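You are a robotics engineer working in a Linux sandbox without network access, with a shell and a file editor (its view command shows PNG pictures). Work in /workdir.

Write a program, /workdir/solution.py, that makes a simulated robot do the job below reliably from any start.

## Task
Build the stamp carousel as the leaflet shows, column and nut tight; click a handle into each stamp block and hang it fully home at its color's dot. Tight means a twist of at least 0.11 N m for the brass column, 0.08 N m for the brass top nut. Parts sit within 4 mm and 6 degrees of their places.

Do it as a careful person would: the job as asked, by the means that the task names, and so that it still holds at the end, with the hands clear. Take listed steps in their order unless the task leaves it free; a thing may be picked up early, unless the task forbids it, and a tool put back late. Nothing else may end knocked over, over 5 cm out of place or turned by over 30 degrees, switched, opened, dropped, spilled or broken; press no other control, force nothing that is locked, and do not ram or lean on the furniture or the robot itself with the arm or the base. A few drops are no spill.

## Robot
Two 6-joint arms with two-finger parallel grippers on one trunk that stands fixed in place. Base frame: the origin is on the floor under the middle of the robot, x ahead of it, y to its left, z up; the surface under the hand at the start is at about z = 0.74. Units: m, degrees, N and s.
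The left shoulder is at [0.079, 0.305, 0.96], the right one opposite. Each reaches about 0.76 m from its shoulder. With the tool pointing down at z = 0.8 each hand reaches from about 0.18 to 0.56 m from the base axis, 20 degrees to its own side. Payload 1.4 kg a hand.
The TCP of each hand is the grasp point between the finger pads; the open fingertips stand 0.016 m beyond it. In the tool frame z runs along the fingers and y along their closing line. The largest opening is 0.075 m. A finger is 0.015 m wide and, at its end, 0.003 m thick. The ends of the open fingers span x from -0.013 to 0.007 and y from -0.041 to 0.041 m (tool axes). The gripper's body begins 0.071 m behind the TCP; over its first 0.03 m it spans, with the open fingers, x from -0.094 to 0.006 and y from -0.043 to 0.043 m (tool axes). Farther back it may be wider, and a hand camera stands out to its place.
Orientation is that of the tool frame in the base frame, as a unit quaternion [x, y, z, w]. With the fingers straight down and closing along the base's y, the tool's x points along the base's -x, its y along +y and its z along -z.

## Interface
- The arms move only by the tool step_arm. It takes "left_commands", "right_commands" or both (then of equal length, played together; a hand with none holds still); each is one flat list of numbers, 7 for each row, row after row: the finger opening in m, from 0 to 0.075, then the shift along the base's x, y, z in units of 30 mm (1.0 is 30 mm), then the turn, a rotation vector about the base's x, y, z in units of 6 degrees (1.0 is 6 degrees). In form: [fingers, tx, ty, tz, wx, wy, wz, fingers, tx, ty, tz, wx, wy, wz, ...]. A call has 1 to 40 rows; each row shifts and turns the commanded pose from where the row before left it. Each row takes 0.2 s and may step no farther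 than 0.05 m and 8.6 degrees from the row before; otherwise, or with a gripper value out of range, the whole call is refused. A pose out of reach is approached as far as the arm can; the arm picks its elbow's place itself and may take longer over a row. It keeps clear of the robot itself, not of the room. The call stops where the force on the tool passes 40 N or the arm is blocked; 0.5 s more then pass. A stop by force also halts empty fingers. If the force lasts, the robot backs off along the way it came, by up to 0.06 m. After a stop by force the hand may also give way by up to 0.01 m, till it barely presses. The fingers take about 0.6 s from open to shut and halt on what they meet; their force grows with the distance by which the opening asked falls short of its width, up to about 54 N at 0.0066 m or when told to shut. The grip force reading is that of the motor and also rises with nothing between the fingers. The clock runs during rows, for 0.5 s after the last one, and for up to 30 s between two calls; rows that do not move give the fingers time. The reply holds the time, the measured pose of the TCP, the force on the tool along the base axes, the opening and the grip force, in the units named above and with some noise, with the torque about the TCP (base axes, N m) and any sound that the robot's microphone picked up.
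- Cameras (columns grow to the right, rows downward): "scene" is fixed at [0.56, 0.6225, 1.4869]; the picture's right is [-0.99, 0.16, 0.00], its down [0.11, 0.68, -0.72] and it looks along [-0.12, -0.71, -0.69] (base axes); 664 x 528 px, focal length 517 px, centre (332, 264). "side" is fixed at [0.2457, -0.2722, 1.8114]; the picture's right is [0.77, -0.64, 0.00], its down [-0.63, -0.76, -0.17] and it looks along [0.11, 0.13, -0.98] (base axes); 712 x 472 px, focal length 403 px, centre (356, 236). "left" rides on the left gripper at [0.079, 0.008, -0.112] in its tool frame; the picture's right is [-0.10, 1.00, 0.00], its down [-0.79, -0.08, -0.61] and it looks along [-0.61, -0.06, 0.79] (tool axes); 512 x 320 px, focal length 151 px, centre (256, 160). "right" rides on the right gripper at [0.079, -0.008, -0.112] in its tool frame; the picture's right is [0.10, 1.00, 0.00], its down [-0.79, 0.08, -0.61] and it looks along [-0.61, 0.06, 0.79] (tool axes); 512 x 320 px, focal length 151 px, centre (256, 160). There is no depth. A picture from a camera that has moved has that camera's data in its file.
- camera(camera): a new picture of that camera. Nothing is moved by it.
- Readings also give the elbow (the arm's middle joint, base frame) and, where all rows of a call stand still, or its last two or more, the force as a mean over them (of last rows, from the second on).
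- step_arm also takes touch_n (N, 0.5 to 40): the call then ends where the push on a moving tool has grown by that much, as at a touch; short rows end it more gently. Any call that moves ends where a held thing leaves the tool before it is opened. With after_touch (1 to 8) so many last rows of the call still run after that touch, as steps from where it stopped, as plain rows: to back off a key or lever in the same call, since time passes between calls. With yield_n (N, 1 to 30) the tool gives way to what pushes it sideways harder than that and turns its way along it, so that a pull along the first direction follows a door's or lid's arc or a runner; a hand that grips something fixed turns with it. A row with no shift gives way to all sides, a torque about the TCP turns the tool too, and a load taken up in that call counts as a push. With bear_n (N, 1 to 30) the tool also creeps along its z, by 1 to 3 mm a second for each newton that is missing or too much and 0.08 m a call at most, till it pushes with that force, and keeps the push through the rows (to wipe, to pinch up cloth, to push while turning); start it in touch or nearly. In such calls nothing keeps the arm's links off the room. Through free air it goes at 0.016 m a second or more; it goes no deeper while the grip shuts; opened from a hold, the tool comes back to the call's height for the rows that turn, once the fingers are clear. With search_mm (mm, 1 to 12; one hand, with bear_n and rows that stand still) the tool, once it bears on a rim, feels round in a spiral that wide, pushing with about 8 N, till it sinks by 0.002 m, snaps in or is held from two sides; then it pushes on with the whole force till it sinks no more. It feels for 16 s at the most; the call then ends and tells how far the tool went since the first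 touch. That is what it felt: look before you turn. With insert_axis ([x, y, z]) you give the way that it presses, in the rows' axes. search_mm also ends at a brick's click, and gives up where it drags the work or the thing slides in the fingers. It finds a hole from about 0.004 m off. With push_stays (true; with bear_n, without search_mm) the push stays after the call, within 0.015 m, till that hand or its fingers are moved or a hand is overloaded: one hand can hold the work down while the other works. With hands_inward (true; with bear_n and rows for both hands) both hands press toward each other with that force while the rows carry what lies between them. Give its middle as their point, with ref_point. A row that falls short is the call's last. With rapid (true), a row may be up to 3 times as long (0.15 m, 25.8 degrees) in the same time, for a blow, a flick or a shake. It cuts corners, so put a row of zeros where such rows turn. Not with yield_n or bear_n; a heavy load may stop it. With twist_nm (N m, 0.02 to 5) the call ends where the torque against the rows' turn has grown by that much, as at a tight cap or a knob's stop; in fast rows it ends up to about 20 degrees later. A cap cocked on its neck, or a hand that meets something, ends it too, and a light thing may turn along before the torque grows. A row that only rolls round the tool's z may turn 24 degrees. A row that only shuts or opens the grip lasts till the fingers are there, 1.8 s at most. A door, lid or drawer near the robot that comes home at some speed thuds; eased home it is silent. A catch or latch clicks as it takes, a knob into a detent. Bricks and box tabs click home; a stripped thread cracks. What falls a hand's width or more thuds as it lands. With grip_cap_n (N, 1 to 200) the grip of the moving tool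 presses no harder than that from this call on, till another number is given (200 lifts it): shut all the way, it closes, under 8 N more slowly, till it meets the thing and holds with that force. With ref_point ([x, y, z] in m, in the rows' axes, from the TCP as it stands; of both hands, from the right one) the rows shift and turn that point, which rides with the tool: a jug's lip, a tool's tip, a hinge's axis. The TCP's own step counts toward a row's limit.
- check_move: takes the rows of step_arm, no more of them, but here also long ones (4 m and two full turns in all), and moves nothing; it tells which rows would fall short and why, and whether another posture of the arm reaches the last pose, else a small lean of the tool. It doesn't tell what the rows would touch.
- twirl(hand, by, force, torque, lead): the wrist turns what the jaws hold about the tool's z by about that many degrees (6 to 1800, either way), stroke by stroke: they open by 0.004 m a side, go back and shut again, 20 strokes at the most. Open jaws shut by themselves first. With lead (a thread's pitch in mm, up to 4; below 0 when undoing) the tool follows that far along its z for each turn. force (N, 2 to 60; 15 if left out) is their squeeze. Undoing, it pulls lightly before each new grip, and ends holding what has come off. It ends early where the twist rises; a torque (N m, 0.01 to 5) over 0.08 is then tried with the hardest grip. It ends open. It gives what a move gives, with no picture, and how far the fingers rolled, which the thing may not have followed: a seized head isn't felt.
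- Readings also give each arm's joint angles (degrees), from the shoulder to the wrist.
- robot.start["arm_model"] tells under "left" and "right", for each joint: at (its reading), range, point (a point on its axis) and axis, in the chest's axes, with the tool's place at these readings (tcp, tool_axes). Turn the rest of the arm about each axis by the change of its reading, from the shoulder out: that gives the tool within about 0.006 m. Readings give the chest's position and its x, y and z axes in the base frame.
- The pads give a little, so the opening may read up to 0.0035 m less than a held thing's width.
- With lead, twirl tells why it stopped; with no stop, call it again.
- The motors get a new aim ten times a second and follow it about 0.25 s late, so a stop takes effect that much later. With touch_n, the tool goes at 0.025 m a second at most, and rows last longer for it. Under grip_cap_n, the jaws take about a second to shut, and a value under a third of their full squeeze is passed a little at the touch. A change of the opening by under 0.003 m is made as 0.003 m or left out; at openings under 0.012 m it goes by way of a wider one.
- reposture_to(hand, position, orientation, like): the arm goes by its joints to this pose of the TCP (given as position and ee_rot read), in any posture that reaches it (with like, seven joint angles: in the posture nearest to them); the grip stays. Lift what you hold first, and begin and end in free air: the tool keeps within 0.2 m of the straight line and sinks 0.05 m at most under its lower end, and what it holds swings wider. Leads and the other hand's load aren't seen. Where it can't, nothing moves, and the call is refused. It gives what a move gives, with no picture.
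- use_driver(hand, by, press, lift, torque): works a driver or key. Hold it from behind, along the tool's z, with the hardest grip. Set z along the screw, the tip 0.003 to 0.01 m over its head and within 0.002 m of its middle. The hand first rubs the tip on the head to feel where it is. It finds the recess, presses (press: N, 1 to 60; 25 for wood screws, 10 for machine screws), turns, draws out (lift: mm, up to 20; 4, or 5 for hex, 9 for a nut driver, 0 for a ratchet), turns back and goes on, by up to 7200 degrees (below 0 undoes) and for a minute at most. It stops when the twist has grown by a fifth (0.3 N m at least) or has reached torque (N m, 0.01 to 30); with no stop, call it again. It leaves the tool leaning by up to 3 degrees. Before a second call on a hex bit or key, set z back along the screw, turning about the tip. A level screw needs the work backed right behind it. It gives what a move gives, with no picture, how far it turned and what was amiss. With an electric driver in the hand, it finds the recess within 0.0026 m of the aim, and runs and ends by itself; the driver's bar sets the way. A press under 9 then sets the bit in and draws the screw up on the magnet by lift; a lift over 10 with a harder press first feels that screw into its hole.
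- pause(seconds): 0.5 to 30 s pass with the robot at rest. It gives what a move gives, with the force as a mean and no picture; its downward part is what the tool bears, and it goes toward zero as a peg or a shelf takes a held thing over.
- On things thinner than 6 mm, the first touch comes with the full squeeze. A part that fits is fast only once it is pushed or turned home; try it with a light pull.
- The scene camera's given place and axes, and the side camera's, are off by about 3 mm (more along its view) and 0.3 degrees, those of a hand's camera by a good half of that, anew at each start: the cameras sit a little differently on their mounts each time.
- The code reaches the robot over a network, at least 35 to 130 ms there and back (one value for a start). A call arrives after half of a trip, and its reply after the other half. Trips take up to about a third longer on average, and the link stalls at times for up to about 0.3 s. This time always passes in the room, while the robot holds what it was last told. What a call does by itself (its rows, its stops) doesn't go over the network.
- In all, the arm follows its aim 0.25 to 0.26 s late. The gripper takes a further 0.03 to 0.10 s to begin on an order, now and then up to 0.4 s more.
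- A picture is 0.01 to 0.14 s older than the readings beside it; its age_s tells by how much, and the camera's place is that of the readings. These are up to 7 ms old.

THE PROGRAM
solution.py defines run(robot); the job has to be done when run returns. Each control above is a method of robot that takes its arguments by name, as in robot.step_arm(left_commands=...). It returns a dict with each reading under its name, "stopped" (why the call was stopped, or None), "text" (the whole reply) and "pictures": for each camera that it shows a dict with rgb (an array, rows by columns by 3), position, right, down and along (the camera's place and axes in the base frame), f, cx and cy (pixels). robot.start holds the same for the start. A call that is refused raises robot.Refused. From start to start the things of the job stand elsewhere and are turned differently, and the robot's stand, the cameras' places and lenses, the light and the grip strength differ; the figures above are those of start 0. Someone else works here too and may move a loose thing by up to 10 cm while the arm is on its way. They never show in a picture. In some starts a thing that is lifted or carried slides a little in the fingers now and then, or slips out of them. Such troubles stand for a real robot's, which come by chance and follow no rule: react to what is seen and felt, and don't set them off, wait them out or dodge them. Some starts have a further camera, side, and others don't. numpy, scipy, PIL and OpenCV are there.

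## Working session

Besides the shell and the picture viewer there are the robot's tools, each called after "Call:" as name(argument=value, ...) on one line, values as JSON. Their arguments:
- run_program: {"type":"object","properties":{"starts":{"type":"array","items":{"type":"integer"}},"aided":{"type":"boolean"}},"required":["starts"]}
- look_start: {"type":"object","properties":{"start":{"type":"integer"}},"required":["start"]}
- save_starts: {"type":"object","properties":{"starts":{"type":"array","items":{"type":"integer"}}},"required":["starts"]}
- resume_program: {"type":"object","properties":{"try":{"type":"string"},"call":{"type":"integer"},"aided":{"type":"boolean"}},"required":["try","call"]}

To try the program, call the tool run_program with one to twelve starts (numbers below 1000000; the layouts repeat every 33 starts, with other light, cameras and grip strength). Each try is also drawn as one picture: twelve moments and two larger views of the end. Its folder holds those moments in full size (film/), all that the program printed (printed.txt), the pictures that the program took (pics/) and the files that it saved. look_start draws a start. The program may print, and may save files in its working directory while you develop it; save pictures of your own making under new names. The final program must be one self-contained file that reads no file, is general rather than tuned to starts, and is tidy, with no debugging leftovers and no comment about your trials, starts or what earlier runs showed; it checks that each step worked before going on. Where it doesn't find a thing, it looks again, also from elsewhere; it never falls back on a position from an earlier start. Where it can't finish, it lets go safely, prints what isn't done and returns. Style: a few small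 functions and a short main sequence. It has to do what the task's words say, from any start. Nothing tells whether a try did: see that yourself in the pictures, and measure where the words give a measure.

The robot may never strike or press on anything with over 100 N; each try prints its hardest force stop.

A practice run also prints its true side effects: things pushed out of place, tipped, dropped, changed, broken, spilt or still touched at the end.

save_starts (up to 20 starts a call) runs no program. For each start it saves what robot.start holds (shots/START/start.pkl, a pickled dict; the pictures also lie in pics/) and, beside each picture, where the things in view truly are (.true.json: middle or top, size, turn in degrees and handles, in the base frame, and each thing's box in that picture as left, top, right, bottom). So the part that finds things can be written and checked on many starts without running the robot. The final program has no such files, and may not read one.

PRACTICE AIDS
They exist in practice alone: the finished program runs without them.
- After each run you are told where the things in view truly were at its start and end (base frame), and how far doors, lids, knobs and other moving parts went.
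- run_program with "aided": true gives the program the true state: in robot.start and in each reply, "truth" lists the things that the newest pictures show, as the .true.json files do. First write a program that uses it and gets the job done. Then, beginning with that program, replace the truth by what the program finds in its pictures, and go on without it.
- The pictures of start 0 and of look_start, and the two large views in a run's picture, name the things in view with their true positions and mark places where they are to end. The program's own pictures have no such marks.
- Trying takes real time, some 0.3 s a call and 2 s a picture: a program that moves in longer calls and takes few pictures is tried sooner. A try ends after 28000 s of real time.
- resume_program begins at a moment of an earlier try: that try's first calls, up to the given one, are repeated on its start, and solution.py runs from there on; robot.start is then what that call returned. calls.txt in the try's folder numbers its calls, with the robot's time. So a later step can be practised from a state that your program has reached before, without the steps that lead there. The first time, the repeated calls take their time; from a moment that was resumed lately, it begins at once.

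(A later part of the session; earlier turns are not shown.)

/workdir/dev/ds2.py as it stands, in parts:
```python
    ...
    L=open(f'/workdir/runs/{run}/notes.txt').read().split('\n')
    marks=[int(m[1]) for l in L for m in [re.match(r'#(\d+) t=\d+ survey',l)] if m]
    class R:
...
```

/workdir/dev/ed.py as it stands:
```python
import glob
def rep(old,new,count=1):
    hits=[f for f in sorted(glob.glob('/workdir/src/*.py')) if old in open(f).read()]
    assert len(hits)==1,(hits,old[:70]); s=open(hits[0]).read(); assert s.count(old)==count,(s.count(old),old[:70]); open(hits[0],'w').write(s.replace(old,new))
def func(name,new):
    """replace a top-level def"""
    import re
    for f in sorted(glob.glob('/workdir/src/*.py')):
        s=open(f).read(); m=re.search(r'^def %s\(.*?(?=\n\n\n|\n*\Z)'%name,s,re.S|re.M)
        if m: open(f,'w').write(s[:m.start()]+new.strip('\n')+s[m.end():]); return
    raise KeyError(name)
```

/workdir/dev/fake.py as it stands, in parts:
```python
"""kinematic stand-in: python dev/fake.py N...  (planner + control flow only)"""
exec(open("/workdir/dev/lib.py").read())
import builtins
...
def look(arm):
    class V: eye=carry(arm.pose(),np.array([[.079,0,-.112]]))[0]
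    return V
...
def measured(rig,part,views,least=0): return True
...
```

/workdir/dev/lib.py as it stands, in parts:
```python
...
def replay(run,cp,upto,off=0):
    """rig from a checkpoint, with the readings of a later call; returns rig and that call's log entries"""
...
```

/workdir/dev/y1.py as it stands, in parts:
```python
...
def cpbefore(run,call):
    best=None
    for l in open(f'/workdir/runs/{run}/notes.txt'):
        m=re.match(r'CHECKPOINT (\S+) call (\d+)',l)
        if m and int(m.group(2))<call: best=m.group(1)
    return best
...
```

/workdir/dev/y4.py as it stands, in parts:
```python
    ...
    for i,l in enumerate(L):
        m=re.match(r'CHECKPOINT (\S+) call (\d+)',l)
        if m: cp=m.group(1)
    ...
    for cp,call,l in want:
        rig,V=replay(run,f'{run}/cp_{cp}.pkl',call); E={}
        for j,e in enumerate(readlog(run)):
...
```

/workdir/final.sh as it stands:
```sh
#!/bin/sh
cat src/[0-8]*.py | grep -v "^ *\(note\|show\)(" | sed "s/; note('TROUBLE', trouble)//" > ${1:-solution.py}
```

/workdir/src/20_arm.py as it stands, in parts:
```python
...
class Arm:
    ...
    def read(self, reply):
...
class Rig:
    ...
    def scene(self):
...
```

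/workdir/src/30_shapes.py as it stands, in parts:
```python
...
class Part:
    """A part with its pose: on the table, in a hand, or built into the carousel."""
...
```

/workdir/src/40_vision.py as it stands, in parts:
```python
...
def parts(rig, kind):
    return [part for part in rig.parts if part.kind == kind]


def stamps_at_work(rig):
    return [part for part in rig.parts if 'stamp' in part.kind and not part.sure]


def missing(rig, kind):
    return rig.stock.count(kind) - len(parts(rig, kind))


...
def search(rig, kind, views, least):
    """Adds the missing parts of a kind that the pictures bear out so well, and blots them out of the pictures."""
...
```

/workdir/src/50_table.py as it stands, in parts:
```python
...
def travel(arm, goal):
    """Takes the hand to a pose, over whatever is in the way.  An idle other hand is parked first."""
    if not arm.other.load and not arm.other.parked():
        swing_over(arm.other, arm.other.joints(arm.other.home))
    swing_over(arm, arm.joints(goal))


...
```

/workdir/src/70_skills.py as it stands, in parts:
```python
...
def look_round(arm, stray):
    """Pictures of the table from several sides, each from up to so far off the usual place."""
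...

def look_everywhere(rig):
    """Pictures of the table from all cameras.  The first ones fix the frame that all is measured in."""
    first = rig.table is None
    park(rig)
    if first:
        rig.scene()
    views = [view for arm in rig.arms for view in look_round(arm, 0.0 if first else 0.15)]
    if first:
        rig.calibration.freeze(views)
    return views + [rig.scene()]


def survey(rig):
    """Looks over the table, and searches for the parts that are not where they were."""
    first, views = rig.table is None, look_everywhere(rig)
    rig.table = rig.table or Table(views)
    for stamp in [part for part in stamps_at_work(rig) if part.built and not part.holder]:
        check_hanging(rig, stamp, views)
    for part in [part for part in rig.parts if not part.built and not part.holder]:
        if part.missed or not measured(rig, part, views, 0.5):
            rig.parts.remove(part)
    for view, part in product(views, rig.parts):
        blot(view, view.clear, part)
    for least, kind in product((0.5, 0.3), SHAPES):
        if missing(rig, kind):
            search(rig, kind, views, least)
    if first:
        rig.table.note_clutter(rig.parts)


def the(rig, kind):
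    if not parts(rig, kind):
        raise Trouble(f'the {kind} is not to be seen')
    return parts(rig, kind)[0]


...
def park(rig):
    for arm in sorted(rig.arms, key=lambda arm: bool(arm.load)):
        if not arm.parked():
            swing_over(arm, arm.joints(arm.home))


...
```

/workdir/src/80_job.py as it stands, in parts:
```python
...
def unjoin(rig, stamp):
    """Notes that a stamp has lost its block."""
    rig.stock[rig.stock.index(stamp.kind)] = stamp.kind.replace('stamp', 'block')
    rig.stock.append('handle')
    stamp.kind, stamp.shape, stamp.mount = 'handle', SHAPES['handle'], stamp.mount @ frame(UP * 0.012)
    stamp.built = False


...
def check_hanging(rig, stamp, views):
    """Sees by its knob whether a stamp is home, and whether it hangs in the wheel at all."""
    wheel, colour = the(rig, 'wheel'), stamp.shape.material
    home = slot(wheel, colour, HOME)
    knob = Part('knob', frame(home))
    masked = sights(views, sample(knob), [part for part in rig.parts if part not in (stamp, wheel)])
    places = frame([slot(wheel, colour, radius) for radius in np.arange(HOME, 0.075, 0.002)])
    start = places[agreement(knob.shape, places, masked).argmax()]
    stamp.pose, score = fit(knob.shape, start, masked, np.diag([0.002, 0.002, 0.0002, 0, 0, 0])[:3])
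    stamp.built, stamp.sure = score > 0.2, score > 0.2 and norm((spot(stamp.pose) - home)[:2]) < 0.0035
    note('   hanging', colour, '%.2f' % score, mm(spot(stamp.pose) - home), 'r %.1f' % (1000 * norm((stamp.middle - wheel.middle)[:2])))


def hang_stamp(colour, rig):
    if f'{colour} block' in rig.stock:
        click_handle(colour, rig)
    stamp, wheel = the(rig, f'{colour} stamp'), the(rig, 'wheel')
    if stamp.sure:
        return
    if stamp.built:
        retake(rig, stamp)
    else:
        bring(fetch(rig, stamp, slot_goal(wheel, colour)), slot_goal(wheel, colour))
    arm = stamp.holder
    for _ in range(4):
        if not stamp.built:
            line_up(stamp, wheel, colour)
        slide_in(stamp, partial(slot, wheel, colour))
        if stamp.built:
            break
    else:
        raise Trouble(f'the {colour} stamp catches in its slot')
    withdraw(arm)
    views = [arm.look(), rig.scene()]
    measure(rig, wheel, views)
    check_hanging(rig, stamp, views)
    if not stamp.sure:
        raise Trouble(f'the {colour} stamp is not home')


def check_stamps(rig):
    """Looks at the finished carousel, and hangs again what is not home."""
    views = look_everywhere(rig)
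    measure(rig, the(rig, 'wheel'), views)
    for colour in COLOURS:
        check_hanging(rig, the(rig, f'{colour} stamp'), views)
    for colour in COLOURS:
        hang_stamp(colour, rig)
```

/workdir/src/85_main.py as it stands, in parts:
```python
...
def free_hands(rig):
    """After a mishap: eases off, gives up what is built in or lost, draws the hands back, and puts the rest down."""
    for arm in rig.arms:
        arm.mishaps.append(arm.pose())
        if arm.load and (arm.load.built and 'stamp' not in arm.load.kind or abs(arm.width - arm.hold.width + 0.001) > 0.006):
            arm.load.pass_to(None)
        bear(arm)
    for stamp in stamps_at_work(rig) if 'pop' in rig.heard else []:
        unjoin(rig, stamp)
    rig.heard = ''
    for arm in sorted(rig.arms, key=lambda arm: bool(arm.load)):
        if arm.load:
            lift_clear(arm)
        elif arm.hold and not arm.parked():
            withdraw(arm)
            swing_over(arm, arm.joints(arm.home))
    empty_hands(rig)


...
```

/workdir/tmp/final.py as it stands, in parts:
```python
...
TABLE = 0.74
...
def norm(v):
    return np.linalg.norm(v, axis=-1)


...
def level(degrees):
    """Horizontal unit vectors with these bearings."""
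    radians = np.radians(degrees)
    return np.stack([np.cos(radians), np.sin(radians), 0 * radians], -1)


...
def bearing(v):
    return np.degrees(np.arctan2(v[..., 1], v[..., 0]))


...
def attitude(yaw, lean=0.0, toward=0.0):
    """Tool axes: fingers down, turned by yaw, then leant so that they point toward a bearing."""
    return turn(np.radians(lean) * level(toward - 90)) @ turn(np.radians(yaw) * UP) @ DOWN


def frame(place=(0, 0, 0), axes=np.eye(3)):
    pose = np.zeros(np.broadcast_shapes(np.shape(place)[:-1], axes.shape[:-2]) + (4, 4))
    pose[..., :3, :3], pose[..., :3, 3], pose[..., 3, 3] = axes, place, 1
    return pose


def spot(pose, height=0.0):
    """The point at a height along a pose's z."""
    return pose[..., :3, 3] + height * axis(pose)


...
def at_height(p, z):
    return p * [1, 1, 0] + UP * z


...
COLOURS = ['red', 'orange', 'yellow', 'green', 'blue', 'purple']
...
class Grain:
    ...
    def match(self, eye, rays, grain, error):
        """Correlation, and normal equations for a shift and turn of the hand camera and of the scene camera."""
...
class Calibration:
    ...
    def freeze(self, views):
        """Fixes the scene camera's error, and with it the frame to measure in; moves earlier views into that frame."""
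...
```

```bash
cd /workdir; cat > tmp/e.py <<'EOF'
import sys; sys.path.insert(0,'/workdir/dev')
from ed import *
rep('''def look_everywhere(rig):''','''def look_at_wheel(rig):
    """Pictures of the carousel's wheel from above, from two sides."""
    arm, over, views = rig.builder, at_height(the(rig, 'column').middle, TABLE + 0.22), []
    ahead = bearing(over - arm.chain.root)
    for yaw in (ahead + 40, ahead - 40):
        travel(arm, frame(over - 0.02 * level(yaw), attitude(yaw, 15, ahead)))
        views.append(arm.look())
    return views


def look_everywhere(rig):''')
rep('''    views = [view for arm in rig.arms for view in look_round(arm, 0.0 if first else 0.15)]
''','''    views = look_at_wheel(rig) if any(wheel.built for wheel in parts(rig, 'wheel')) else []
    views += [view for arm in rig.arms for view in look_round(arm, 0.0 if first else 0.15)]
''')
rep('''    for stamp in [part for part in stamps_at_work(rig) if part.built and not part.holder]:
        check_hanging(rig, stamp, views)
''','''    if any(wheel.sure for wheel in parts(rig, 'wheel')):
        check_slots(rig, views)
''')
rep('''    """Sees by its knob whether a stamp is home, and whether it hangs in the wheel at all."""''','''    """Sees by its knob whether a stamp is home.  One that does not hang in its slot at all counts as lost."""''')
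rep('''    stamp.built, stamp.sure = score > 0.2, score > 0.2 and norm((spot(stamp.pose) - home)[:2]) < 0.0035
''','''    stamp.sure = score > 0.2 and norm((spot(stamp.pose) - home)[:2]) < 0.0035
    if score <= 0.2:
        rig.parts.remove(stamp)
''')
rep('''def hang_stamp(colour, rig):''','''def check_slots(rig, views):
    """Sees how the wheel is turned, and looks in their slots for the stamps that are lost or in doubt."""
    measured(rig, the(rig, 'wheel'), views, 0.3)
    for kind in [kind for kind in rig.stock if 'stamp' in kind and missing(rig, kind)]:
        rig.parts.append(Part(kind, frame()))
        the(rig, kind).built = True
    for stamp in stamps_at_work(rig):
        if stamp.built and not stamp.holder:
            check_hanging(rig, stamp, views)


def hang_stamp(colour, rig):''')
func('check_stamps','''def check_stamps(rig):
    """Looks at the finished carousel, and hangs again what is not home."""
    views = look_at_wheel(rig) + [rig.scene()]
    for stamp in [part for part in rig.parts if 'stamp' in part.kind]:
        stamp.sure = False
    check_slots(rig, views)
    for colour in COLOURS:
        hang_stamp(colour, rig)
''')
rep('''    for stamp in stamps_at_work(rig) if 'pop' in rig.heard else []:
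        unjoin(rig, stamp)
''','''    if 'pop' in rig.heard and stamps_at_work(rig):
        unjoin(rig, max(stamps_at_work(rig), key=lambda stamp: bool(stamp.holder)))
''')
EOF
python tmp/e.py; grep -n "def func" -A12 dev/ed.py; tail -22 src/80_job.py; tail -8 dev/fake.py
```

```text
5:def func(name,new):
6-    """replace a top-level def"""
7-    import re
8-    for f in sorted(glob.glob('/workdir/src/*.py')):
9-        s=open(f).read(); m=re.search(r'^def %s\(.*?(?=\n\n\n|\n*\Z)'%name,s,re.S|re.M)
10-        if m: open(f,'w').write(s[:m.start()]+new.strip('\n')+s[m.end():]); return
11-    raise KeyError(name)
            line_up(stamp, wheel, colour)
        slide_in(stamp, partial(slot, wheel, colour))
        if stamp.built:
            break
    else:
        raise Trouble(f'the {colour} stamp catches in its slot')
    withdraw(arm)
    views = [arm.look(), rig.scene()]
    measure(rig, wheel, views)
    check_hanging(rig, stamp, views)
    if not stamp.sure:
        raise Trouble(f'the {colour} stamp is not home')


def check_stamps(rig):
    """Looks at the finished carousel, and hangs again what is not home."""
    views = look_at_wheel(rig) + [rig.scene()]
    for stamp in [part for part in rig.parts if 'stamp' in part.kind]:
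        stamp.sure = False
    check_slots(rig, views)
    for colour in COLOURS:
        hang_stamp(colour, rig)
        rig.robot.step=name; note(name)
        try: step(rig)
        except Trouble as e:
            OUT.append(f'**{name}: {e}**')
            if 'stamp' not in name and 'handle' not in name: break
            for a in rig.arms:
                if a.load: a.load.pass_to(None)
    print(n,rig.builder and rig.builder.name[0],np.round(rig.site,2)[:2],'t%.0f'%rig.robot.t,'cpu%.0f'%(time.process_time()-t),*OUT,flush=True)
```

```bash
cd /workdir; cat > tmp/e.py <<'EOF'
import sys; sys.path.insert(0,'/workdir/dev')
from ed import *
func('look_everywhere','''def look_everywhere(rig):
    """Pictures of the table from all cameras.  The first ones fix the frame that all is measured in."""
    first = rig.table is None
    views = look_at_wheel(rig) if any(wheel.built for wheel in parts(rig, 'wheel')) else []
    park(rig)
    if first:
        rig.scene()
    views += [view for arm in rig.arms for view in look_round(arm, 0.0 if first else 0.15)]
    if first:
        rig.calibration.freeze(views)
    return views + [rig.scene()]
''')
EOF
python tmp/e.py; cat > dev/y6.py <<'EOF'
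from lib import *
import re
def mm(v): return str(np.round(np.array(v)*1000,1))
def note(*a): print(*a)
# all six hung, two of them lost to the program
rig,V=replay('035_start144','035_start144/cp_16.pkl',1307)
for c in ('red','blue'): rig.parts.remove(the(rig,c+' stamp'))
the(rig,'green stamp').sure=False
check_slots(rig,list(V.values())); print([(p.kind[:3],p.built,p.sure) for p in rig.parts])
# empty slots must not pass for filled ones: surveys in mid job
for run in ('035_start162','035_start155','035_start157','035_start154'):
    cp=None; L=open(f'/workdir/runs/{run}/notes.txt').read().split('\n'); done=0
    for i,l in enumerate(L):
        m=re.match(r'CHECKPOINT (\S+) call (\d+)',l)
        if m: cp=m.group(1)
        m=re.match(r'#(\d+) t=\d+ survey',l)
        if m and cp and int(cp)>5 and not done:
            a=int(m.group(1)); b=int(re.search(r'#(\d+)',[x for x in L[i+1:] if re.search(r'#\d+',x)][0]).group(1)); done=1
            rig,V=replay(run,f'{run}/cp_{cp}.pkl',b)
            rig.stock=[k.replace('block','stamp') for k in rig.stock]; print(run,cp,a,b,[p.kind for p in rig.parts if 'stamp' in p.kind])
            check_slots(rig,[v for j,v in V.items() if j>a])
EOF
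(timeout 400 python dev/fake.py 3 > tmp/f3.txt 2>&1 &); timeout 400 python dev/y6.py; cat tmp/f3.txt | cut -c1-400
```

```text
Traceback (most recent call last):
  File "/workdir/dev/y6.py", line 9, in <module>
    check_slots(rig,list(V.values())); print([(p.kind[:3],p.built,p.sure) for p in rig.parts])
    ~~~~~~~~~~~^^^^^^^^^^^^^^^^^^^^^^
  File "/workdir/src/80_job.py", line 186, in check_slots
    check_hanging(rig, stamp, views)
    ~~~~~~~~~~~~~^^^^^^^^^^^^^^^^^^^
  File "/workdir/src/80_job.py", line 175, in check_hanging
    note('   hanging', colour, '%.2f' % score, mm(spot(stamp.pose) - home), 'r %.1f' % (1000 * norm((stamp.middle - wheel.middle)[:2])))
                                               ^^
NameError: name 'mm' is not defined
```

```bash
cd /workdir; sed -i '1s/.*/exec(open("\/workdir\/dev\/lib.py").read())/' dev/y6.py; timeout 400 python dev/y6.py; cat tmp/f3.txt | cut -c1-400
```

```text
   hanging green 0.73 [-0.8  0.9  0.1] r 55.6
   hanging red 0.83 [-0.8  1.1  0.5] r 54.2
   hanging blue 0.83 [0.8 1.3 0.1] r 56.0
[('foo', True, True), ('whe', True, True), ('col', True, True), ('nut', True, True), ('ora', np.True_, np.True_), ('pur', np.True_, np.True_), ('gre', np.True_, np.True_), ('yel', np.True_, np.True_), ('red', True, np.True_), ('blu', True, np.True_)]
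035_start162 12 877 897 ['orange stamp', 'red stamp', 'purple stamp', 'blue stamp']
   hanging yellow 0.08 [21.6  4.7 -0. ] r 77.1
   hanging green 0.03 [ 3.6 -5.   0. ] r 61.1
035_start155 6 621 641 ['orange stamp']
   hanging red 0.05 [5.1 2.1 0. ] r 58.4
   hanging yellow 0.02 [-5.7 -6.5  0.1] r 63.2
   hanging green 0.02 [-5.6  7.8  0.1] r 64.0
   hanging blue 0.03 [2.4 4.  0. ] r 59.2
   hanging purple 0.04 [-1.3 -5.6 -0.1] r 51.4
035_start157 10 618 637 ['orange stamp', 'red stamp', 'purple stamp']
   hanging yellow 0.03 [2.8 8.7 0. ] r 63.8
   hanging green 0.04 [14.9  5.7 -0. ] r 70.8
   hanging blue 0.06 [ 5.1 -2.1  0.2] r 60.5
035_start154 8 666 686 ['orange stamp', 'red stamp']
   hanging yellow 0.05 [-20.2  -9.7   0. ] r 77.4
   hanging green 0.04 [-1.7  1.9  0.1] r 57.4
   hanging blue 0.04 [-2.2  4.6  0.1] r 59.6
   hanging purple 0.00 [7.2 4.5 0.1] r 63.5
```

```bash
cd /workdir; while pgrep -f "fake.py 3" >/dev/null; do sleep 3; done; cat tmp/f3.txt | cut -c1-500; cp -r src old/src_run038; ./final.sh; python - <<'EOF'
import ast,re,builtins
s=open('/workdir/solution.py').read(); t=ast.parse(s); print(len(s.split('\n')), re.findall(r'\b(?:note|show|mm)\(',s))
import importlib.util
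sp=importlib.util.spec_from_file_location('sol','/workdir/solution.py'); m=importlib.util.module_from_spec(sp); sp.loader.exec_module(m)
bound={n.id for n in ast.walk(t) if isinstance(n,ast.Name) and not isinstance(n.ctx,ast.Load)}|{a.arg for a in ast.walk(t) if isinstance(a,ast.arg)}|{n.name for n in ast.walk(t) if isinstance(n,(ast.FunctionDef,ast.ExceptHandler))}|set(dir(m))|set(dir(builtins))
used=[n.id for n in ast.walk(t) if isinstance(n,ast.Name) and isinstance(n.ctx,ast.Load)]+[n.attr for n in ast.walk(t) if isinstance(n,ast.Attribute)]
print('unbound',{n.id for n in ast.walk(t) if isinstance(n,ast.Name)}-bound,'unused',[n.name for n in ast.walk(t) if isinstance(n,ast.FunctionDef) and n.name not in used and n.name[0]!='_'],'long',sum(len(l)>135 for l in s.split('\n')))
EOF
cp solution.py old/final_038.py
```

```text
3 r [ 0.41 -0.12] t1291 cpu175 foo:R5 col:R10 col:LR3 whe:R5 whe:R3 nut:R2 han:RL2 oraS:R5 red:L5 han:R2 redS:R4 pur:L5 han:RL2 purS:R4 han:RL3 bluS:R3 gre:L4 han:RL5 greS:R3 yel:R6 han:RL9 yelS:R4
2074 []
unbound set() unused ['run'] long 1
```

Call:
run_program(starts=[212,213,214,215,216,217,218,219,220,221,222,223])

```text
start 212: the program ran to its end; ended at 1754 s after 981 calls; force stops 0; side effects: none; picture: runs/038_start212/film.png
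truly, at the start (base frame, m): carousel foot middle [0.376, -0.184, 0.755], turned -146.0 degrees; slotted wheel middle [0.685, -0.524, 0.751], turned -110.0 degrees; red stamp block middle [0.559, 0.083, 0.75], turned -43.0 degrees; orange stamp block middle [0.432, 0.208, 0.75], turned -128.0 degrees; yellow stamp block middle [0.541, -0.169, 0.75], turned -74.0 degrees; green stamp block middle [0.466, -0.019, 0.75], turned 7.0 degrees; blue stamp block middle [0.343, 0.077, 0.75], turned 101.0 degrees; purple stamp block middle [0.577, 0.252, 0.75], turned -54.0 degrees; brass column middle [0.643, -0.163, 0.754], turned 157.0 degrees; brass top nut middle [0.549, -0.436, 0.752], turned 117.0 degrees; stamp handle middle [0.355, -0.32, 0.752], turned -72.0 degrees; stamp handle middle [0.392, -0.41, 0.774], turned -90.0 degrees; stamp handle middle [0.321, -0.448, 0.752], turned -46.0 degrees; stamp handle middle [0.561, -0.369, 0.752], turned 44.0 degrees; stamp handle middle [0.448, -0.41, 0.774], turned -90.0 degrees; stamp handle middle [0.476, -0.527, 0.752], turned 33.0 degrees
truly, at the end (base frame, m): carousel foot middle [0.395, -0.13, 0.755], turned 152.0 degrees; slotted wheel middle [0.394, -0.131, 0.856], turned -67.0 degrees; red stamp block middle [0.344, -0.152, 0.809], turned 9.0 degrees; orange stamp block middle [0.351, -0.098, 0.809], turned -165.0 degrees; yellow stamp block middle [0.401, -0.076, 0.809], turned -56.0 degrees; green stamp block middle [0.445, -0.11, 0.809], turned 13.0 degrees; blue stamp block middle [0.437, -0.165, 0.809], turned 155.0 degrees; purple stamp block middle [0.386, -0.185, 0.809], turned 96.0 degrees; brass column middle [0.395, -0.13, 0.819], turned 160.0 degrees; brass top nut middle [0.395, -0.13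, 0.88], turned -66.0 degrees; stamp handle middle [0.401, -0.076, 0.841], turned 144.0 degrees; stamp handle middle [0.386, -0.185, 0.841], turned -101.0 degrees; stamp handle middle [0.437, -0.165, 0.841], turned -147.0 degrees; stamp handle middle [0.445, -0.11, 0.841], turned 156.0 degrees; stamp handle middle [0.344, -0.152, 0.841], turned -25.0 degrees; stamp handle middle [0.351, -0.098, 0.841], turned -114.0 degrees

start 213: the program ran to its end; ended at 1742 s after 963 calls; force stops 0; side effects: none; picture: runs/038_start213/film.png
truly, at the start (base frame, m): carousel foot middle [0.592, 0.001, 0.755], turned -3.0 degrees; slotted wheel middle [0.712, -0.341, 0.751], turned -90.0 degrees; red stamp block middle [0.681, 0.126, 0.75], turned -91.0 degrees; orange stamp block middle [0.537, 0.277, 0.75], turned 134.0 degrees; yellow stamp block middle [0.466, 0.101, 0.75], turned 149.0 degrees; green stamp block middle [0.428, -0.006, 0.75], turned 115.0 degrees; blue stamp block middle [0.489, 0.185, 0.75], turned -144.0 degrees; purple stamp block middle [0.574, 0.121, 0.75], turned -102.0 degrees; brass column middle [0.338, -0.332, 0.753], turned 149.0 degrees; brass top nut middle [0.527, -0.425, 0.752], turned -58.0 degrees; stamp handle middle [0.381, -0.095, 0.752], turned -76.0 degrees; stamp handle middle [0.367, -0.193, 0.752], turned -87.0 degrees; stamp handle middle [0.392, -0.365, 0.774], turned -90.0 degrees; stamp handle middle [0.624, -0.136, 0.752], turned 178.0 degrees; stamp handle middle [0.543, -0.186, 0.752], turned 152.0 degrees; stamp handle middle [0.525, -0.349, 0.752], turned 170.0 degrees
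truly, at the end (base frame, m): carousel foot middle [0.411, 0.143, 0.755], turned 15.0 degrees; slotted wheel middle [0.411, 0.143, 0.856], turned -9.0 degrees; red stamp block middle [0.401, 0.089, 0.809], turned -66.0 degrees; orange stamp block middle [0.36, 0.124, 0.809], turned 144.0 degrees; yellow stamp block middle [0.368, 0.179, 0.809], turned 125.0 degrees; green stamp block middle [0.421, 0.197, 0.809], turned -142.0 degrees; blue stamp block middle [0.462, 0.162, 0.809], turned -72.0 degrees; purple stamp block middle [0.453, 0.108, 0.809], turned -138.0 degrees; brass column middle [0.411, 0.143, 0.819], turned -118.0 degrees; brass top nut middle [0.411, 0.143, 0.88], turned 145.0 degrees; stamp handle middle [0.462, 0.162, 0.841], turned -46.0 degrees; stamp handle middle [0.36, 0.124, 0.841], turned -115.0 degrees; stamp handle middle [0.401, 0.089, 0.841], turned -34.0 degrees; stamp handle middle [0.368, 0.179, 0.841], turned -63.0 degrees; stamp handle middle [0.453, 0.108, 0.841], turned 17.0 degrees; stamp handle middle [0.421, 0.197, 0.841], turned 93.0 degrees
Trouble: the left arm stopped: stopped in row 6 (left hand): the arm was blocked; the commanded pose is now the measured one

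start 214: the program ran to its end; ended at 1995 s after 1084 calls; force stops 0; side effects: none; picture: runs/038_start214/film.png
truly, at the start (base frame, m): carousel foot middle [0.346, -0.148, 0.755], turned -177.0 degrees; slotted wheel middle [0.58, -0.346, 0.751], turned -2.0 degrees; red stamp block middle [0.601, 0.09, 0.75], turned 7.0 degrees; orange stamp block middle [0.379, 0.29, 0.75], turned 55.0 degrees; yellow stamp block middle [0.479, 0.042, 0.75], turned -63.0 degrees; green stamp block middle [0.329, -0.032, 0.75], turned -66.0 degrees; blue stamp block middle [0.389, 0.034, 0.75], turned -179.0 degrees; purple stamp block middle [0.572, 0.252, 0.75], turned 170.0 degrees; brass column middle [0.631, -0.07, 0.754], turned -145.0 degrees; brass top nut middle [0.567, -0.546, 0.752], turned -26.0 degrees; stamp handle middle [0.301, -0.32, 0.752], turned -89.0 degrees; stamp handle middle [0.284, -0.394, 0.752], turned 131.0 degrees; stamp handle middle [0.361, -0.571, 0.752], turned 33.0 degrees; stamp handle middle [0.398, -0.305, 0.774], turned -90.0 degrees; stamp handle middle [0.444, -0.372, 0.752], turned 107.0 degrees; stamp handle middle [0.462, -0.501, 0.752], turned -59.0 degrees
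truly, at the end (base frame, m): carousel foot middle [0.406, 0.167, 0.755], turned -163.0 degrees; slotted wheel middle [0.407, 0.167, 0.856], turned 32.0 degrees; red stamp block middle [0.436, 0.12, 0.809], turned 24.0 degrees; orange stamp block middle [0.381, 0.118, 0.809], turned -34.0 degrees; yellow stamp block middle [0.352, 0.164, 0.809], turned 52.0 degrees; green stamp block middle [0.377, 0.213, 0.809], turned -81.0 degrees; blue stamp block middle [0.433, 0.214, 0.809], turned -162.0 degrees; purple stamp block middle [0.461, 0.169, 0.809], turned -147.0 degrees; brass column middle [0.406, 0.167, 0.819], turned -142.0 degrees; brass top nut middle [0.406, 0.167, 0.88], turned 118.0 degrees; stamp handle middle [0.352, 0.164, 0.841], turned -122.0 degrees; stamp handle middle [0.433, 0.214, 0.841], turned -163.0 degrees; stamp handle middle [0.436, 0.12, 0.841], turned -115.0 degrees; stamp handle middle [0.461, 0.169, 0.841], turned 17.0 degrees; stamp handle middle [0.377, 0.213, 0.841], turned 129.0 degrees; stamp handle middle [0.381, 0.118, 0.841], turned -102.0 degrees
Trouble: the left arm stopped: stopped in row 6 (left hand): the held thing left the tool; the commanded pose is now the measured one
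Trouble: the handle does not go in

start 215: the program ran to its end; ended at 1643 s after 821 calls; force stops 0; side effects: none; picture: runs/038_start215/film.png
truly, at the start (base frame, m): carousel foot middle [0.468, 0.047, 0.755], turned -80.0 degrees; slotted wheel middle [0.591, -0.244, 0.751], turned 169.0 degrees; red stamp block middle [0.515, 0.155, 0.75], turned 94.0 degrees; orange stamp block middle [0.306, 0.243, 0.75], turned -117.0 degrees; yellow stamp block middle [0.604, 0.115, 0.75], turned -130.0 degrees; green stamp block middle [0.483, 0.238, 0.75], turned -144.0 degrees; blue stamp block middle [0.369, 0.211, 0.75], turned -94.0 degrees; purple stamp block middle [0.665, 0.325, 0.75], turned 151.0 degrees; brass column middle [0.609, -0.002, 0.754], turned 66.0 degrees; brass top nut middle [0.551, -0.407, 0.752], turned 58.0 degrees; stamp handle middle [0.324, -0.044, 0.752], turned -51.0 degrees; stamp handle middle [0.28, -0.175, 0.752], turned -158.0 degrees; stamp handle middle [0.268, -0.302, 0.752], turned 14.0 degrees; stamp handle middle [0.428, -0.139, 0.751], turned -33.0 degrees; stamp handle middle [0.463, -0.179, 0.752], turned -114.0 degrees; stamp handle middle [0.46, -0.278, 0.752], turned -102.0 degrees
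truly, at the end (base frame, m): carousel foot middle [0.387, 0.137, 0.755], turned 6.0 degrees; slotted wheel middle [0.387, 0.137, 0.856], turned -140.0 degrees; red stamp block middle [0.351, 0.178, 0.809], turned -11.0 degrees; orange stamp block middle [0.404, 0.189, 0.809], turned -161.0 degrees; yellow stamp block middle [0.441, 0.148, 0.809], turned -134.0 degrees; green stamp block middle [0.423, 0.095, 0.809], turned 126.0 degrees; blue stamp block middle [0.367, 0.086, 0.809], turned -109.0 degrees; purple stamp block middle [0.333, 0.128, 0.809], turned 142.0 degrees; brass column middle [0.387, 0.137, 0.819], turned -92.0 degrees; brass top nut middle [0.387, 0.137, 0.88], turned -55.0 degrees; stamp handle middle [0.333, 0.128, 0.841], turned 159.0 degrees; stamp handle middle [0.423, 0.095, 0.841], turned 87.0 degrees; stamp handle middle [0.404, 0.189, 0.841], turned -115.0 degrees; stamp handle middle [0.441, 0.148, 0.841], turned -58.0 degrees; stamp handle middle [0.351, 0.178, 0.841], turned 106.0 degrees; stamp handle middle [0.367, 0.086, 0.841], turned 171.0 degrees

start 216: the program ran to its end; ended at 2420 s after 1376 calls; force stops 0; side effects: none; picture: runs/038_start216/film.png
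truly, at the start (base frame, m): carousel foot middle [0.426, -0.082, 0.755], turned -93.0 degrees; slotted wheel middle [0.54, -0.408, 0.751], turned 73.0 degrees; red stamp block middle [0.479, 0.14, 0.75], turned -82.0 degrees; orange stamp block middle [0.368, 0.317, 0.75], turned 47.0 degrees; yellow stamp block middle [0.477, 0.029, 0.75], turned -121.0 degrees; green stamp block middle [0.317, -0.034, 0.75], turned -140.0 degrees; blue stamp block middle [0.318, 0.062, 0.75], turned 160.0 degrees; purple stamp block middle [0.329, 0.23, 0.75], turned 135.0 degrees; brass column middle [0.53, -0.095, 0.754], turned -134.0 degrees; brass top nut middle [0.414, -0.464, 0.752], turned 163.0 degrees; stamp handle middle [0.244, -0.267, 0.752], turned 60.0 degrees; stamp handle middle [0.215, -0.358, 0.752], turned -140.0 degrees; stamp handle middle [0.284, -0.407, 0.752], turned 161.0 degrees; stamp handle middle [0.389, -0.246, 0.774], turned -100.0 degrees; stamp handle middle [0.38, -0.3, 0.774], turned -100.0 degrees; stamp handle middle [0.347, -0.474, 0.752], turned 32.0 degrees
truly, at the end (base frame, m): carousel foot middle [0.421, 0.15, 0.755], turned 81.0 degrees; slotted wheel middle [0.421, 0.15, 0.856], turned 133.0 degrees; red stamp block middle [0.461, 0.187, 0.809], turned -15.0 degrees; orange stamp block middle [0.474, 0.135, 0.809], turned 19.0 degrees; yellow stamp block middle [0.434, 0.097, 0.809], turned 130.0 degrees; green stamp block middle [0.38, 0.114, 0.809], turned -168.0 degrees; blue stamp block middle [0.368, 0.167, 0.809], turned -170.0 degrees; purple stamp block middle [0.408, 0.203, 0.809], turned 92.0 degrees; brass column middle [0.421, 0.15, 0.819], turned -24.0 degrees; brass top nut middle [0.421, 0.15, 0.88], turned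 26.0 degrees; stamp handle middle [0.461, 0.187, 0.841], turned -7.0 degrees; stamp handle middle [0.408, 0.203, 0.841], turned -92.0 degrees; stamp handle middle [0.474, 0.135, 0.841], turned 175.0 degrees; stamp handle middle [0.434, 0.097, 0.841], turned -74.0 degrees; stamp handle middle [0.368, 0.167, 0.841], turned -7.0 degrees; stamp handle middle [0.38, 0.114, 0.841], turned -92.0 degrees
Trouble: the right arm stopped: stopped in row 23 (right hand): the held thing left the tool; the commanded pose is now the measured one
Trouble: the handle does not go in
Trouble: the left hand missed its hold
Trouble: the handle does not go in

start 217: the program ran to its end; ended at 3301 s after 1935 calls; force stops 0; side effects: none; picture: runs/038_start217/film.png
truly, at the start (base frame, m): carousel foot middle [0.507, -0.144, 0.755], turned 177.0 degrees; slotted wheel middle [0.573, -0.453, 0.751], turned -6.0 degrees; red stamp block middle [0.571, 0.084, 0.75], turned -87.0 degrees; orange stamp block middle [0.378, 0.052, 0.75], turned 156.0 degrees; yellow stamp block middle [0.625, -0.135, 0.75], turned 148.0 degrees; green stamp block middle [0.469, -0.002, 0.75], turned 111.0 degrees; blue stamp block middle [0.448, 0.086, 0.75], turned 62.0 degrees; purple stamp block middle [0.686, 0.216, 0.75], turned -18.0 degrees; brass column middle [0.578, -0.321, 0.754], turned 8.0 degrees; brass top nut middle [0.525, -0.255, 0.752], turned -126.0 degrees; stamp handle middle [0.355, -0.18, 0.752], turned -146.0 degrees; stamp handle middle [0.266, -0.292, 0.752], turned -19.0 degrees; stamp handle middle [0.306, -0.492, 0.752], turned -75.0 degrees; stamp handle middle [0.364, -0.244, 0.751], turned 57.0 degrees; stamp handle middle [0.446, -0.355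, 0.752], turned 109.0 degrees; stamp handle middle [0.418, -0.483, 0.752], turned -39.0 degrees
truly, at the end (base frame, m): carousel foot middle [0.412, 0.175, 0.755], turned -167.0 degrees; slotted wheel middle [0.413, 0.175, 0.856], turned 81.0 degrees; red stamp block middle [0.467, 0.167, 0.809], turned -131.0 degrees; orange stamp block middle [0.432, 0.123, 0.809], turned 55.0 degrees; yellow stamp block middle [0.378, 0.132, 0.809], turned 113.0 degrees; green stamp block middle [0.358, 0.183, 0.809], turned 58.0 degrees; blue stamp block middle [0.395, 0.227, 0.809], turned 101.0 degrees; purple stamp block middle [0.448, 0.217, 0.809], turned -46.0 degrees; brass column middle [0.412, 0.175, 0.819], turned -110.0 degrees; brass top nut middle [0.412, 0.175, 0.88], turned -80.0 degrees; stamp handle middle [0.358, 0.183, 0.841], turned 65.0 degrees; stamp handle middle [0.395, 0.227, 0.841], turned 120.0 degrees; stamp handle middle [0.432, 0.123, 0.841], turned 105.0 degrees; stamp handle middle [0.448, 0.217, 0.841], turned -104.0 degrees; stamp handle middle [0.378, 0.132, 0.841], turned 135.0 degrees; stamp handle middle [0.467, 0.167, 0.841], turned -25.0 degrees
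Trouble: the handle does not go in
Trouble: the handle does not go in
Trouble: the handle does not go in
Trouble: the handle does not go in
Trouble: the handle does not go in
Trouble: the left hand cannot reach [ 0.466 -0.075  0.797]
Trouble: the right arm stopped: out of reach
Trouble: the left hand missed its hold

start 218: the program ran to its end; ended at 1920 s after 996 calls; force stops 0; side effects: wj handle is still touched; picture: runs/038_start218/film.png
truly, at the start (base frame, m): carousel foot middle [0.351, 0.065, 0.755], turned 74.0 degrees; slotted wheel middle [0.619, -0.3, 0.751], turned -151.0 degrees; red stamp block middle [0.574, 0.313, 0.75], turned 75.0 degrees; orange stamp block middle [0.415, 0.395, 0.75], turned 14.0 degrees; yellow stamp block middle [0.496, 0.173, 0.75], turned -7.0 degrees; green stamp block middle [0.343, 0.195, 0.75], turned 143.0 degrees; blue stamp block middle [0.362, 0.262, 0.75], turned 99.0 degrees; purple stamp block middle [0.567, 0.216, 0.75], turned -178.0 degrees; brass column middle [0.556, -0.474, 0.754], turned -146.0 degrees; brass top nut middle [0.47, -0.388, 0.752], turned 53.0 degrees; stamp handle middle [0.313, -0.063, 0.752], turned 96.0 degrees; stamp handle middle [0.27, -0.197, 0.752], turned -155.0 degrees; stamp handle middle [0.351, -0.293, 0.752], turned 90.0 degrees; stamp handle middle [0.446, -0.064, 0.752], turned 87.0 degrees; stamp handle middle [0.488, -0.177, 0.751], turned 36.0 degrees; stamp handle middle [0.468, -0.308, 0.752], turned 79.0 degrees
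truly, at the end (base frame, m): carousel foot middle [0.405, 0.084, 0.755], turned 75.0 degrees; slotted wheel middle [0.405, 0.085, 0.856], turned -95.0 degrees; red stamp block middle [0.35, 0.09, 0.809], turned -77.0 degrees; orange stamp block middle [0.38, 0.134, 0.809], turned 24.0 degrees; yellow stamp block middle [0.496, 0.173, 0.75], turned -7.0 degrees; green stamp block middle [0.359, -0.07, 0.75], turned -57.0 degrees; blue stamp block middle [0.427, 0.035, 0.809], turned 116.0 degrees; purple stamp block middle [0.373, 0.04, 0.809], turned 75.0 degrees; brass column middle [0.405, 0.084, 0.819], turned -99.0 degrees; brass top nut middle [0.405, 0.084, 0.88], turned 88.0 degrees; stamp handle middle [0.373, 0.04, 0.841], turned -156.0 degrees; stamp handle middle [0.38, 0.134, 0.841], turned -113.0 degrees; stamp handle middle [0.427, 0.035, 0.841], turned -137.0 degrees; stamp handle middle [0.35, 0.09, 0.841], turned 160.0 degrees; stamp handle middle [0.479, 0.246, 0.896], turned -120.0 degrees; stamp handle middle [0.468, -0.308, 0.752], turned 79.0 degrees
Trouble: the handle does not go in
Trouble: the right hand finds no free way
Trouble: the right hand finds no free way
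Trouble: the right arm stopped: out of reach
Trouble: the right arm stopped: out of reach
Trouble: the right arm stopped: out of reach
Trouble: the right arm stopped: out of reach
Trouble: the right arm stopped: out of reach
Trouble: the right arm stopped: out of reach
Not done: click a handle into the green block; hang the green stamp; click a handle into the yellow block; hang the yellow stamp; check the stamps
Trouble: the right arm stopped: out of reach
Trouble: the right arm stopped: out of reach
Trouble: the right arm stopped: out of reach
Trouble: the right arm stopped: out of reach
Trouble: the right arm stopped: out of reach
Trouble: the right arm stopped: out of reach
Trouble: the right arm stopped: out of reach
Trouble: the right arm stopped: out of reach
Trouble: the right arm stopped: out of reach
Trouble: the right arm stopped: out of reach
Trouble: the right arm stopped: out of reach
Trouble: the right arm stopped: out of reach
Trouble: the right arm stopped: out of reach
Trouble: the right arm stopped: out of reach
Trouble: the right arm stopped: out of reach
Trouble: the right arm stopped: out of reach

start 219: the program ran to its end; ended at 2368 s after 1151 calls; force stops 0; side effects: none; picture: runs/038_start219/film.png
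truly, at the start (base frame, m): carousel foot middle [0.556, -0.212, 0.755], turned 46.0 degrees; slotted wheel middle [0.617, -0.593, 0.751], turned -60.0 degrees; red stamp block middle [0.567, 0.139, 0.75], turned 131.0 degrees; orange stamp block middle [0.404, 0.112, 0.75], turned -141.0 degrees; yellow stamp block middle [0.587, 0.001, 0.75], turned 45.0 degrees; green stamp block middle [0.519, -0.039, 0.75], turned 91.0 degrees; blue stamp block middle [0.37, 0.038, 0.75], turned -158.0 degrees; purple stamp block middle [0.677, 0.234, 0.75], turned -104.0 degrees; brass column middle [0.698, -0.038, 0.754], turned -46.0 degrees; brass top nut middle [0.467, -0.565, 0.752], turned -28.0 degrees; stamp handle middle [0.417, -0.274, 0.752], turned -107.0 degrees; stamp handle middle [0.354, -0.37, 0.751], turned 121.0 degrees; stamp handle middle [0.362, -0.536, 0.752], turned -61.0 degrees; stamp handle middle [0.493, -0.362, 0.751], turned -31.0 degrees; stamp handle middle [0.448, -0.41, 0.774], turned -90.0 degrees; stamp handle middle [0.461, -0.497, 0.757], turned -124.0 degrees
truly, at the end (base frame, m): carousel foot middle [0.4, -0.124, 0.755], turned -63.0 degrees; slotted wheel middle [0.4, -0.125, 0.856], turned 7.0 degrees; red stamp block middle [0.405, -0.179, 0.809], turned 91.0 degrees; orange stamp block middle [0.356, -0.158, 0.809], turned -179.0 degrees; yellow stamp block middle [0.349, -0.105, 0.809], turned -54.0 degrees; green stamp block middle [0.392, -0.07, 0.809], turned 84.0 degrees; blue stamp block middle [0.443, -0.09, 0.809], turned 169.0 degrees; purple stamp block middle [0.45, -0.147, 0.809], turned -134.0 degrees; brass column middle [0.4, -0.124, 0.819], turned 109.0 degrees; brass top nut middle [0.4, -0.124, 0.88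], turned 177.0 degrees; stamp handle middle [0.45, -0.147, 0.841], turned -167.0 degrees; stamp handle middle [0.349, -0.105, 0.841], turned -164.0 degrees; stamp handle middle [0.356, -0.158, 0.841], turned 158.0 degrees; stamp handle middle [0.392, -0.07, 0.841], turned -135.0 degrees; stamp handle middle [0.405, -0.179, 0.841], turned -70.0 degrees; stamp handle middle [0.443, -0.09, 0.841], turned 146.0 degrees
Trouble: the left hand cannot reach [ 0.679 -0.021  0.762]
Trouble: the left hand missed its hold
Trouble: the handle does not click into the green block

start 220: the program ran to its end; ended at 1684 s after 916 calls; force stops 0; side effects: none; picture: runs/038_start220/film.png
truly, at the start (base frame, m): carousel foot middle [0.524, -0.111, 0.755], turned -3.0 degrees; slotted wheel middle [0.634, -0.417, 0.751], turned -7.0 degrees; red stamp block middle [0.576, 0.229, 0.75], turned -162.0 degrees; orange stamp block middle [0.45, 0.336, 0.75], turned -77.0 degrees; yellow stamp block middle [0.501, 0.073, 0.75], turned -2.0 degrees; green stamp block middle [0.403, 0.034, 0.75], turned -55.0 degrees; blue stamp block middle [0.307, 0.188, 0.75], turned -128.0 degrees; purple stamp block middle [0.563, 0.321, 0.75], turned -150.0 degrees; brass column middle [0.641, -0.041, 0.754], turned -67.0 degrees; brass top nut middle [0.304, -0.387, 0.752], turned 26.0 degrees; stamp handle middle [0.306, -0.113, 0.752], turned 151.0 degrees; stamp handle middle [0.271, -0.261, 0.752], turned -108.0 degrees; stamp handle middle [0.271, -0.306, 0.751], turned 74.0 degrees; stamp handle middle [0.387, -0.08, 0.752], turned 164.0 degrees; stamp handle middle [0.398, -0.26, 0.774], turned -90.0 degrees; stamp handle middle [0.42, -0.374, 0.752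], turned -104.0 degrees
truly, at the end (base frame, m): carousel foot middle [0.409, 0.168, 0.755], turned -1.0 degrees; slotted wheel middle [0.409, 0.168, 0.856], turned 41.0 degrees; red stamp block middle [0.446, 0.127, 0.809], turned 67.0 degrees; orange stamp block middle [0.392, 0.116, 0.809], turned -102.0 degrees; yellow stamp block middle [0.355, 0.158, 0.809], turned 99.0 degrees; green stamp block middle [0.373, 0.209, 0.809], turned -70.0 degrees; blue stamp block middle [0.426, 0.22, 0.809], turned -122.0 degrees; purple stamp block middle [0.463, 0.179, 0.809], turned 72.0 degrees; brass column middle [0.409, 0.168, 0.819], turned -54.0 degrees; brass top nut middle [0.409, 0.168, 0.88], turned 160.0 degrees; stamp handle middle [0.463, 0.179, 0.841], turned -89.0 degrees; stamp handle middle [0.355, 0.158, 0.841], turned -129.0 degrees; stamp handle middle [0.373, 0.209, 0.841], turned -179.0 degrees; stamp handle middle [0.392, 0.116, 0.841], turned 165.0 degrees; stamp handle middle [0.446, 0.127, 0.841], turned -53.0 degrees; stamp handle middle [0.426, 0.22, 0.841], turned -122.0 degrees
Trouble: the right arm stopped: stopped in row 6 (right hand): the held thing left the tool; the commanded pose is now the measured one

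start 221: the program ran to its end; ended at 1778 s after 899 calls; force stops 0; side effects: none; picture: runs/038_start221/film.png
truly, at the start (base frame, m): carousel foot middle [0.557, -0.064, 0.755], turned 3.0 degrees; slotted wheel middle [0.576, -0.456, 0.751], turned -11.0 degrees; red stamp block middle [0.671, 0.224, 0.75], turned -108.0 degrees; orange stamp block middle [0.498, 0.378, 0.75], turned 17.0 degrees; yellow stamp block middle [0.53, 0.067, 0.75], turned -148.0 degrees; green stamp block middle [0.457, 0.117, 0.75], turned 143.0 degrees; blue stamp block middle [0.565, 0.176, 0.75], turned 139.0 degrees; purple stamp block middle [0.761, 0.298, 0.75], turned -155.0 degrees; brass column middle [0.619, -0.235, 0.754], turned -114.0 degrees; brass top nut middle [0.378, -0.459, 0.752], turned 163.0 degrees; stamp handle middle [0.392, -0.139, 0.752], turned 114.0 degrees; stamp handle middle [0.392, -0.26, 0.774], turned -90.0 degrees; stamp handle middle [0.323, -0.322, 0.752], turned -165.0 degrees; stamp handle middle [0.527, -0.186, 0.752], turned 137.0 degrees; stamp handle middle [0.529, -0.276, 0.752], turned 38.0 degrees; stamp handle middle [0.406, -0.389, 0.752], turned 97.0 degrees
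truly, at the end (base frame, m): carousel foot middle [0.406, 0.139, 0.755], turned 23.0 degrees; slotted wheel middle [0.407, 0.139, 0.856], turned 52.0 degrees; red stamp block middle [0.45, 0.105, 0.809], turned -124.0 degrees; orange stamp block middle [0.399, 0.084, 0.809], turned -25.0 degrees; yellow stamp block middle [0.356, 0.118, 0.809], turned -85.0 degrees; green stamp block middle [0.364, 0.174, 0.809], turned 127.0 degrees; blue stamp block middle [0.413, 0.194, 0.809], turned -132.0 degrees; purple stamp block middle [0.457, 0.16, 0.809], turned 145.0 degrees; brass column middle [0.406, 0.139, 0.819], turned 129.0 degrees; brass top nut middle [0.406, 0.139, 0.88], turned 8.0 degrees; stamp handle middle [0.364, 0.174, 0.841], turned 40.0 degrees; stamp handle middle [0.356, 0.118, 0.841], turned -9.0 degrees; stamp handle middle [0.457, 0.16, 0.841], turned -143.0 degrees; stamp handle middle [0.45, 0.105, 0.841], turned -18.0 degrees; stamp handle middle [0.399, 0.084, 0.841], turned -122.0 degrees; stamp handle middle [0.413, 0.194, 0.841], turned 11.0 degrees
Trouble: no hand can take the handle where it belongs

start 222: the program ran to its end; ended at 1314 s after 695 calls; force stops 0; side effects: none; picture: runs/038_start222/film.png
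truly, at the start (base frame, m): carousel foot middle [0.394, -0.09, 0.755], turned 26.0 degrees; slotted wheel middle [0.571, -0.38, 0.751], turned 93.0 degrees; red stamp block middle [0.537, 0.189, 0.75], turned 167.0 degrees; orange stamp block middle [0.425, 0.372, 0.75], turned -63.0 degrees; yellow stamp block middle [0.582, 0.079, 0.75], turned 174.0 degrees; green stamp block middle [0.403, 0.034, 0.75], turned -86.0 degrees; blue stamp block middle [0.324, 0.093, 0.75], turned 76.0 degrees; purple stamp block middle [0.601, 0.276, 0.75], turned 117.0 degrees; brass column middle [0.558, -0.069, 0.754], turned -23.0 degrees; brass top nut middle [0.313, -0.508, 0.752], turned -47.0 degrees; stamp handle middle [0.27, -0.237, 0.752], turned 85.0 degrees; stamp handle middle [0.37, -0.362, 0.774], turned -67.0 degrees; stamp handle middle [0.272, -0.336, 0.752], turned -162.0 degrees; stamp handle middle [0.447, -0.208, 0.752], turned -2.0 degrees; stamp handle middle [0.422, -0.34, 0.774], turned -67.0 degrees; stamp handle middle [0.443, -0.391, 0.774], turned -67.0 degrees
truly, at the end (base frame, m): carousel foot middle [0.406, 0.165, 0.755], turned 155.0 degrees; slotted wheel middle [0.406, 0.165, 0.856], turned 149.0 degrees; red stamp block middle [0.537, 0.189, 0.75], turned 167.0 degrees; orange stamp block middle [0.425, 0.372, 0.75], turned -63.0 degrees; yellow stamp block middle [0.582, 0.079, 0.75], turned 174.0 degrees; green stamp block middle [0.403, 0.034, 0.75], turned -86.0 degrees; blue stamp block middle [0.501, 0.34, 0.75], turned 111.0 degrees; purple stamp block middle [0.601, 0.276, 0.75], turned 117.0 degrees; brass column middle [0.406, 0.165, 0.819], turned -66.0 degrees; brass top nut middle [0.496, 0.413, 0.753], turned 38.0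 degrees; stamp handle middle [0.27, -0.237, 0.752], turned 85.0 degrees; stamp handle middle [0.37, -0.362, 0.774], turned -67.0 degrees; stamp handle middle [0.272, -0.336, 0.752], turned -162.0 degrees; stamp handle middle [0.447, -0.208, 0.752], turned -2.0 degrees; stamp handle middle [0.422, -0.34, 0.774], turned -67.0 degrees; stamp handle middle [0.443, -0.391, 0.774], turned -67.0 degrees
Trouble: the right arm stopped: stopped in row 5 (right hand): the held thing left the tool; the commanded pose is now the measured one
Trouble: the right arm stopped: stopped in row 5 (right hand): the held thing left the tool; the commanded pose is now the measured one
Trouble: the left arm stopped: stopped in row 5 (left hand): the held thing left the tool; the commanded pose is now the measured one
Trouble: the nut does not go in
Trouble: the nut does not go in
Trouble: the nut is not where it should be
Trouble: no hand can take the nut where it belongs
Trouble: no hand can take the nut where it belongs
Not done: screw the nut on; click a handle into the orange block; hang the orange stamp; click a handle into the red block; hang the red stamp; click a handle into the purple block; hang the purple stamp; click a handle into the blue block; hang the blue stamp; click a handle into the green block; hang the green stamp; click a handle into the yellow block; hang the yellow stamp; check the stamps

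start 223: the program ran to its end; ended at 1748 s after 940 calls; force stops 0; side effects: none; picture: runs/038_start223/film.png
truly, at the start (base frame, m): carousel foot middle [0.585, 0.022, 0.755], turned -70.0 degrees; slotted wheel middle [0.629, -0.301, 0.751], turned -107.0 degrees; red stamp block middle [0.573, 0.199, 0.75], turned 44.0 degrees; orange stamp block middle [0.42, 0.443, 0.75], turned 161.0 degrees; yellow stamp block middle [0.463, 0.134, 0.75], turned -159.0 degrees; green stamp block middle [0.458, 0.199, 0.75], turned -158.0 degrees; blue stamp block middle [0.342, 0.223, 0.75], turned 180.0 degrees; purple stamp block middle [0.545, 0.276, 0.75], turned -14.0 degrees; brass column middle [0.416, 0.011, 0.754], turned 150.0 degrees; brass top nut middle [0.433, -0.06, 0.752], turned 92.0 degrees; stamp handle middle [0.364, -0.059, 0.752], turned -88.0 degrees; stamp handle middle [0.302, -0.114, 0.752], turned -154.0 degrees; stamp handle middle [0.288, -0.25, 0.752], turned 85.0 degrees; stamp handle middle [0.493, -0.131, 0.752], turned 151.0 degrees; stamp handle middle [0.408, -0.234, 0.774], turned -93.0 degrees; stamp handle middle [0.405, -0.289, 0.774], turned -93.0 degrees
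truly, at the end (base frame, m): carousel foot middle [0.435, 0.139, 0.755], turned -22.0 degrees; slotted wheel middle [0.435, 0.139, 0.856], turned -46.0 degrees; red stamp block middle [0.395, 0.1, 0.809], turned 73.0 degrees; orange stamp block middle [0.382, 0.153, 0.809], turned 121.0 degrees; yellow stamp block middle [0.421, 0.192, 0.809], turned -129.0 degrees; green stamp block middle [0.476, 0.176, 0.809], turned -25.0 degrees; blue stamp block middle [0.487, 0.122, 0.809], turned -177.0 degrees; purple stamp block middle [0.449, 0.086, 0.809], turned -116.0 degrees; brass column middle [0.435, 0.139, 0.819], turned 1.0 degrees; brass top nut middle [0.435, 0.139, 0.88], turned 31.0 degrees; stamp handle middle [0.487, 0.122, 0.841], turned 25.0 degrees; stamp handle middle [0.421, 0.192, 0.841], turned -107.0 degrees; stamp handle middle [0.476, 0.176, 0.841], turned 102.0 degrees; stamp handle middle [0.382, 0.153, 0.841], turned -121.0 degrees; stamp handle middle [0.449, 0.086, 0.841], turned -132.0 degrees; stamp handle middle [0.395, 0.1, 0.841], turned -45.0 degrees
Trouble: the left arm stopped: stopped in row 6 (left hand): the arm was blocked; the commanded pose is now the measured one
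Trouble: the left arm stopped: stopped in row 6 (left hand): the held thing left the tool; the commanded pose is now the measured one
```

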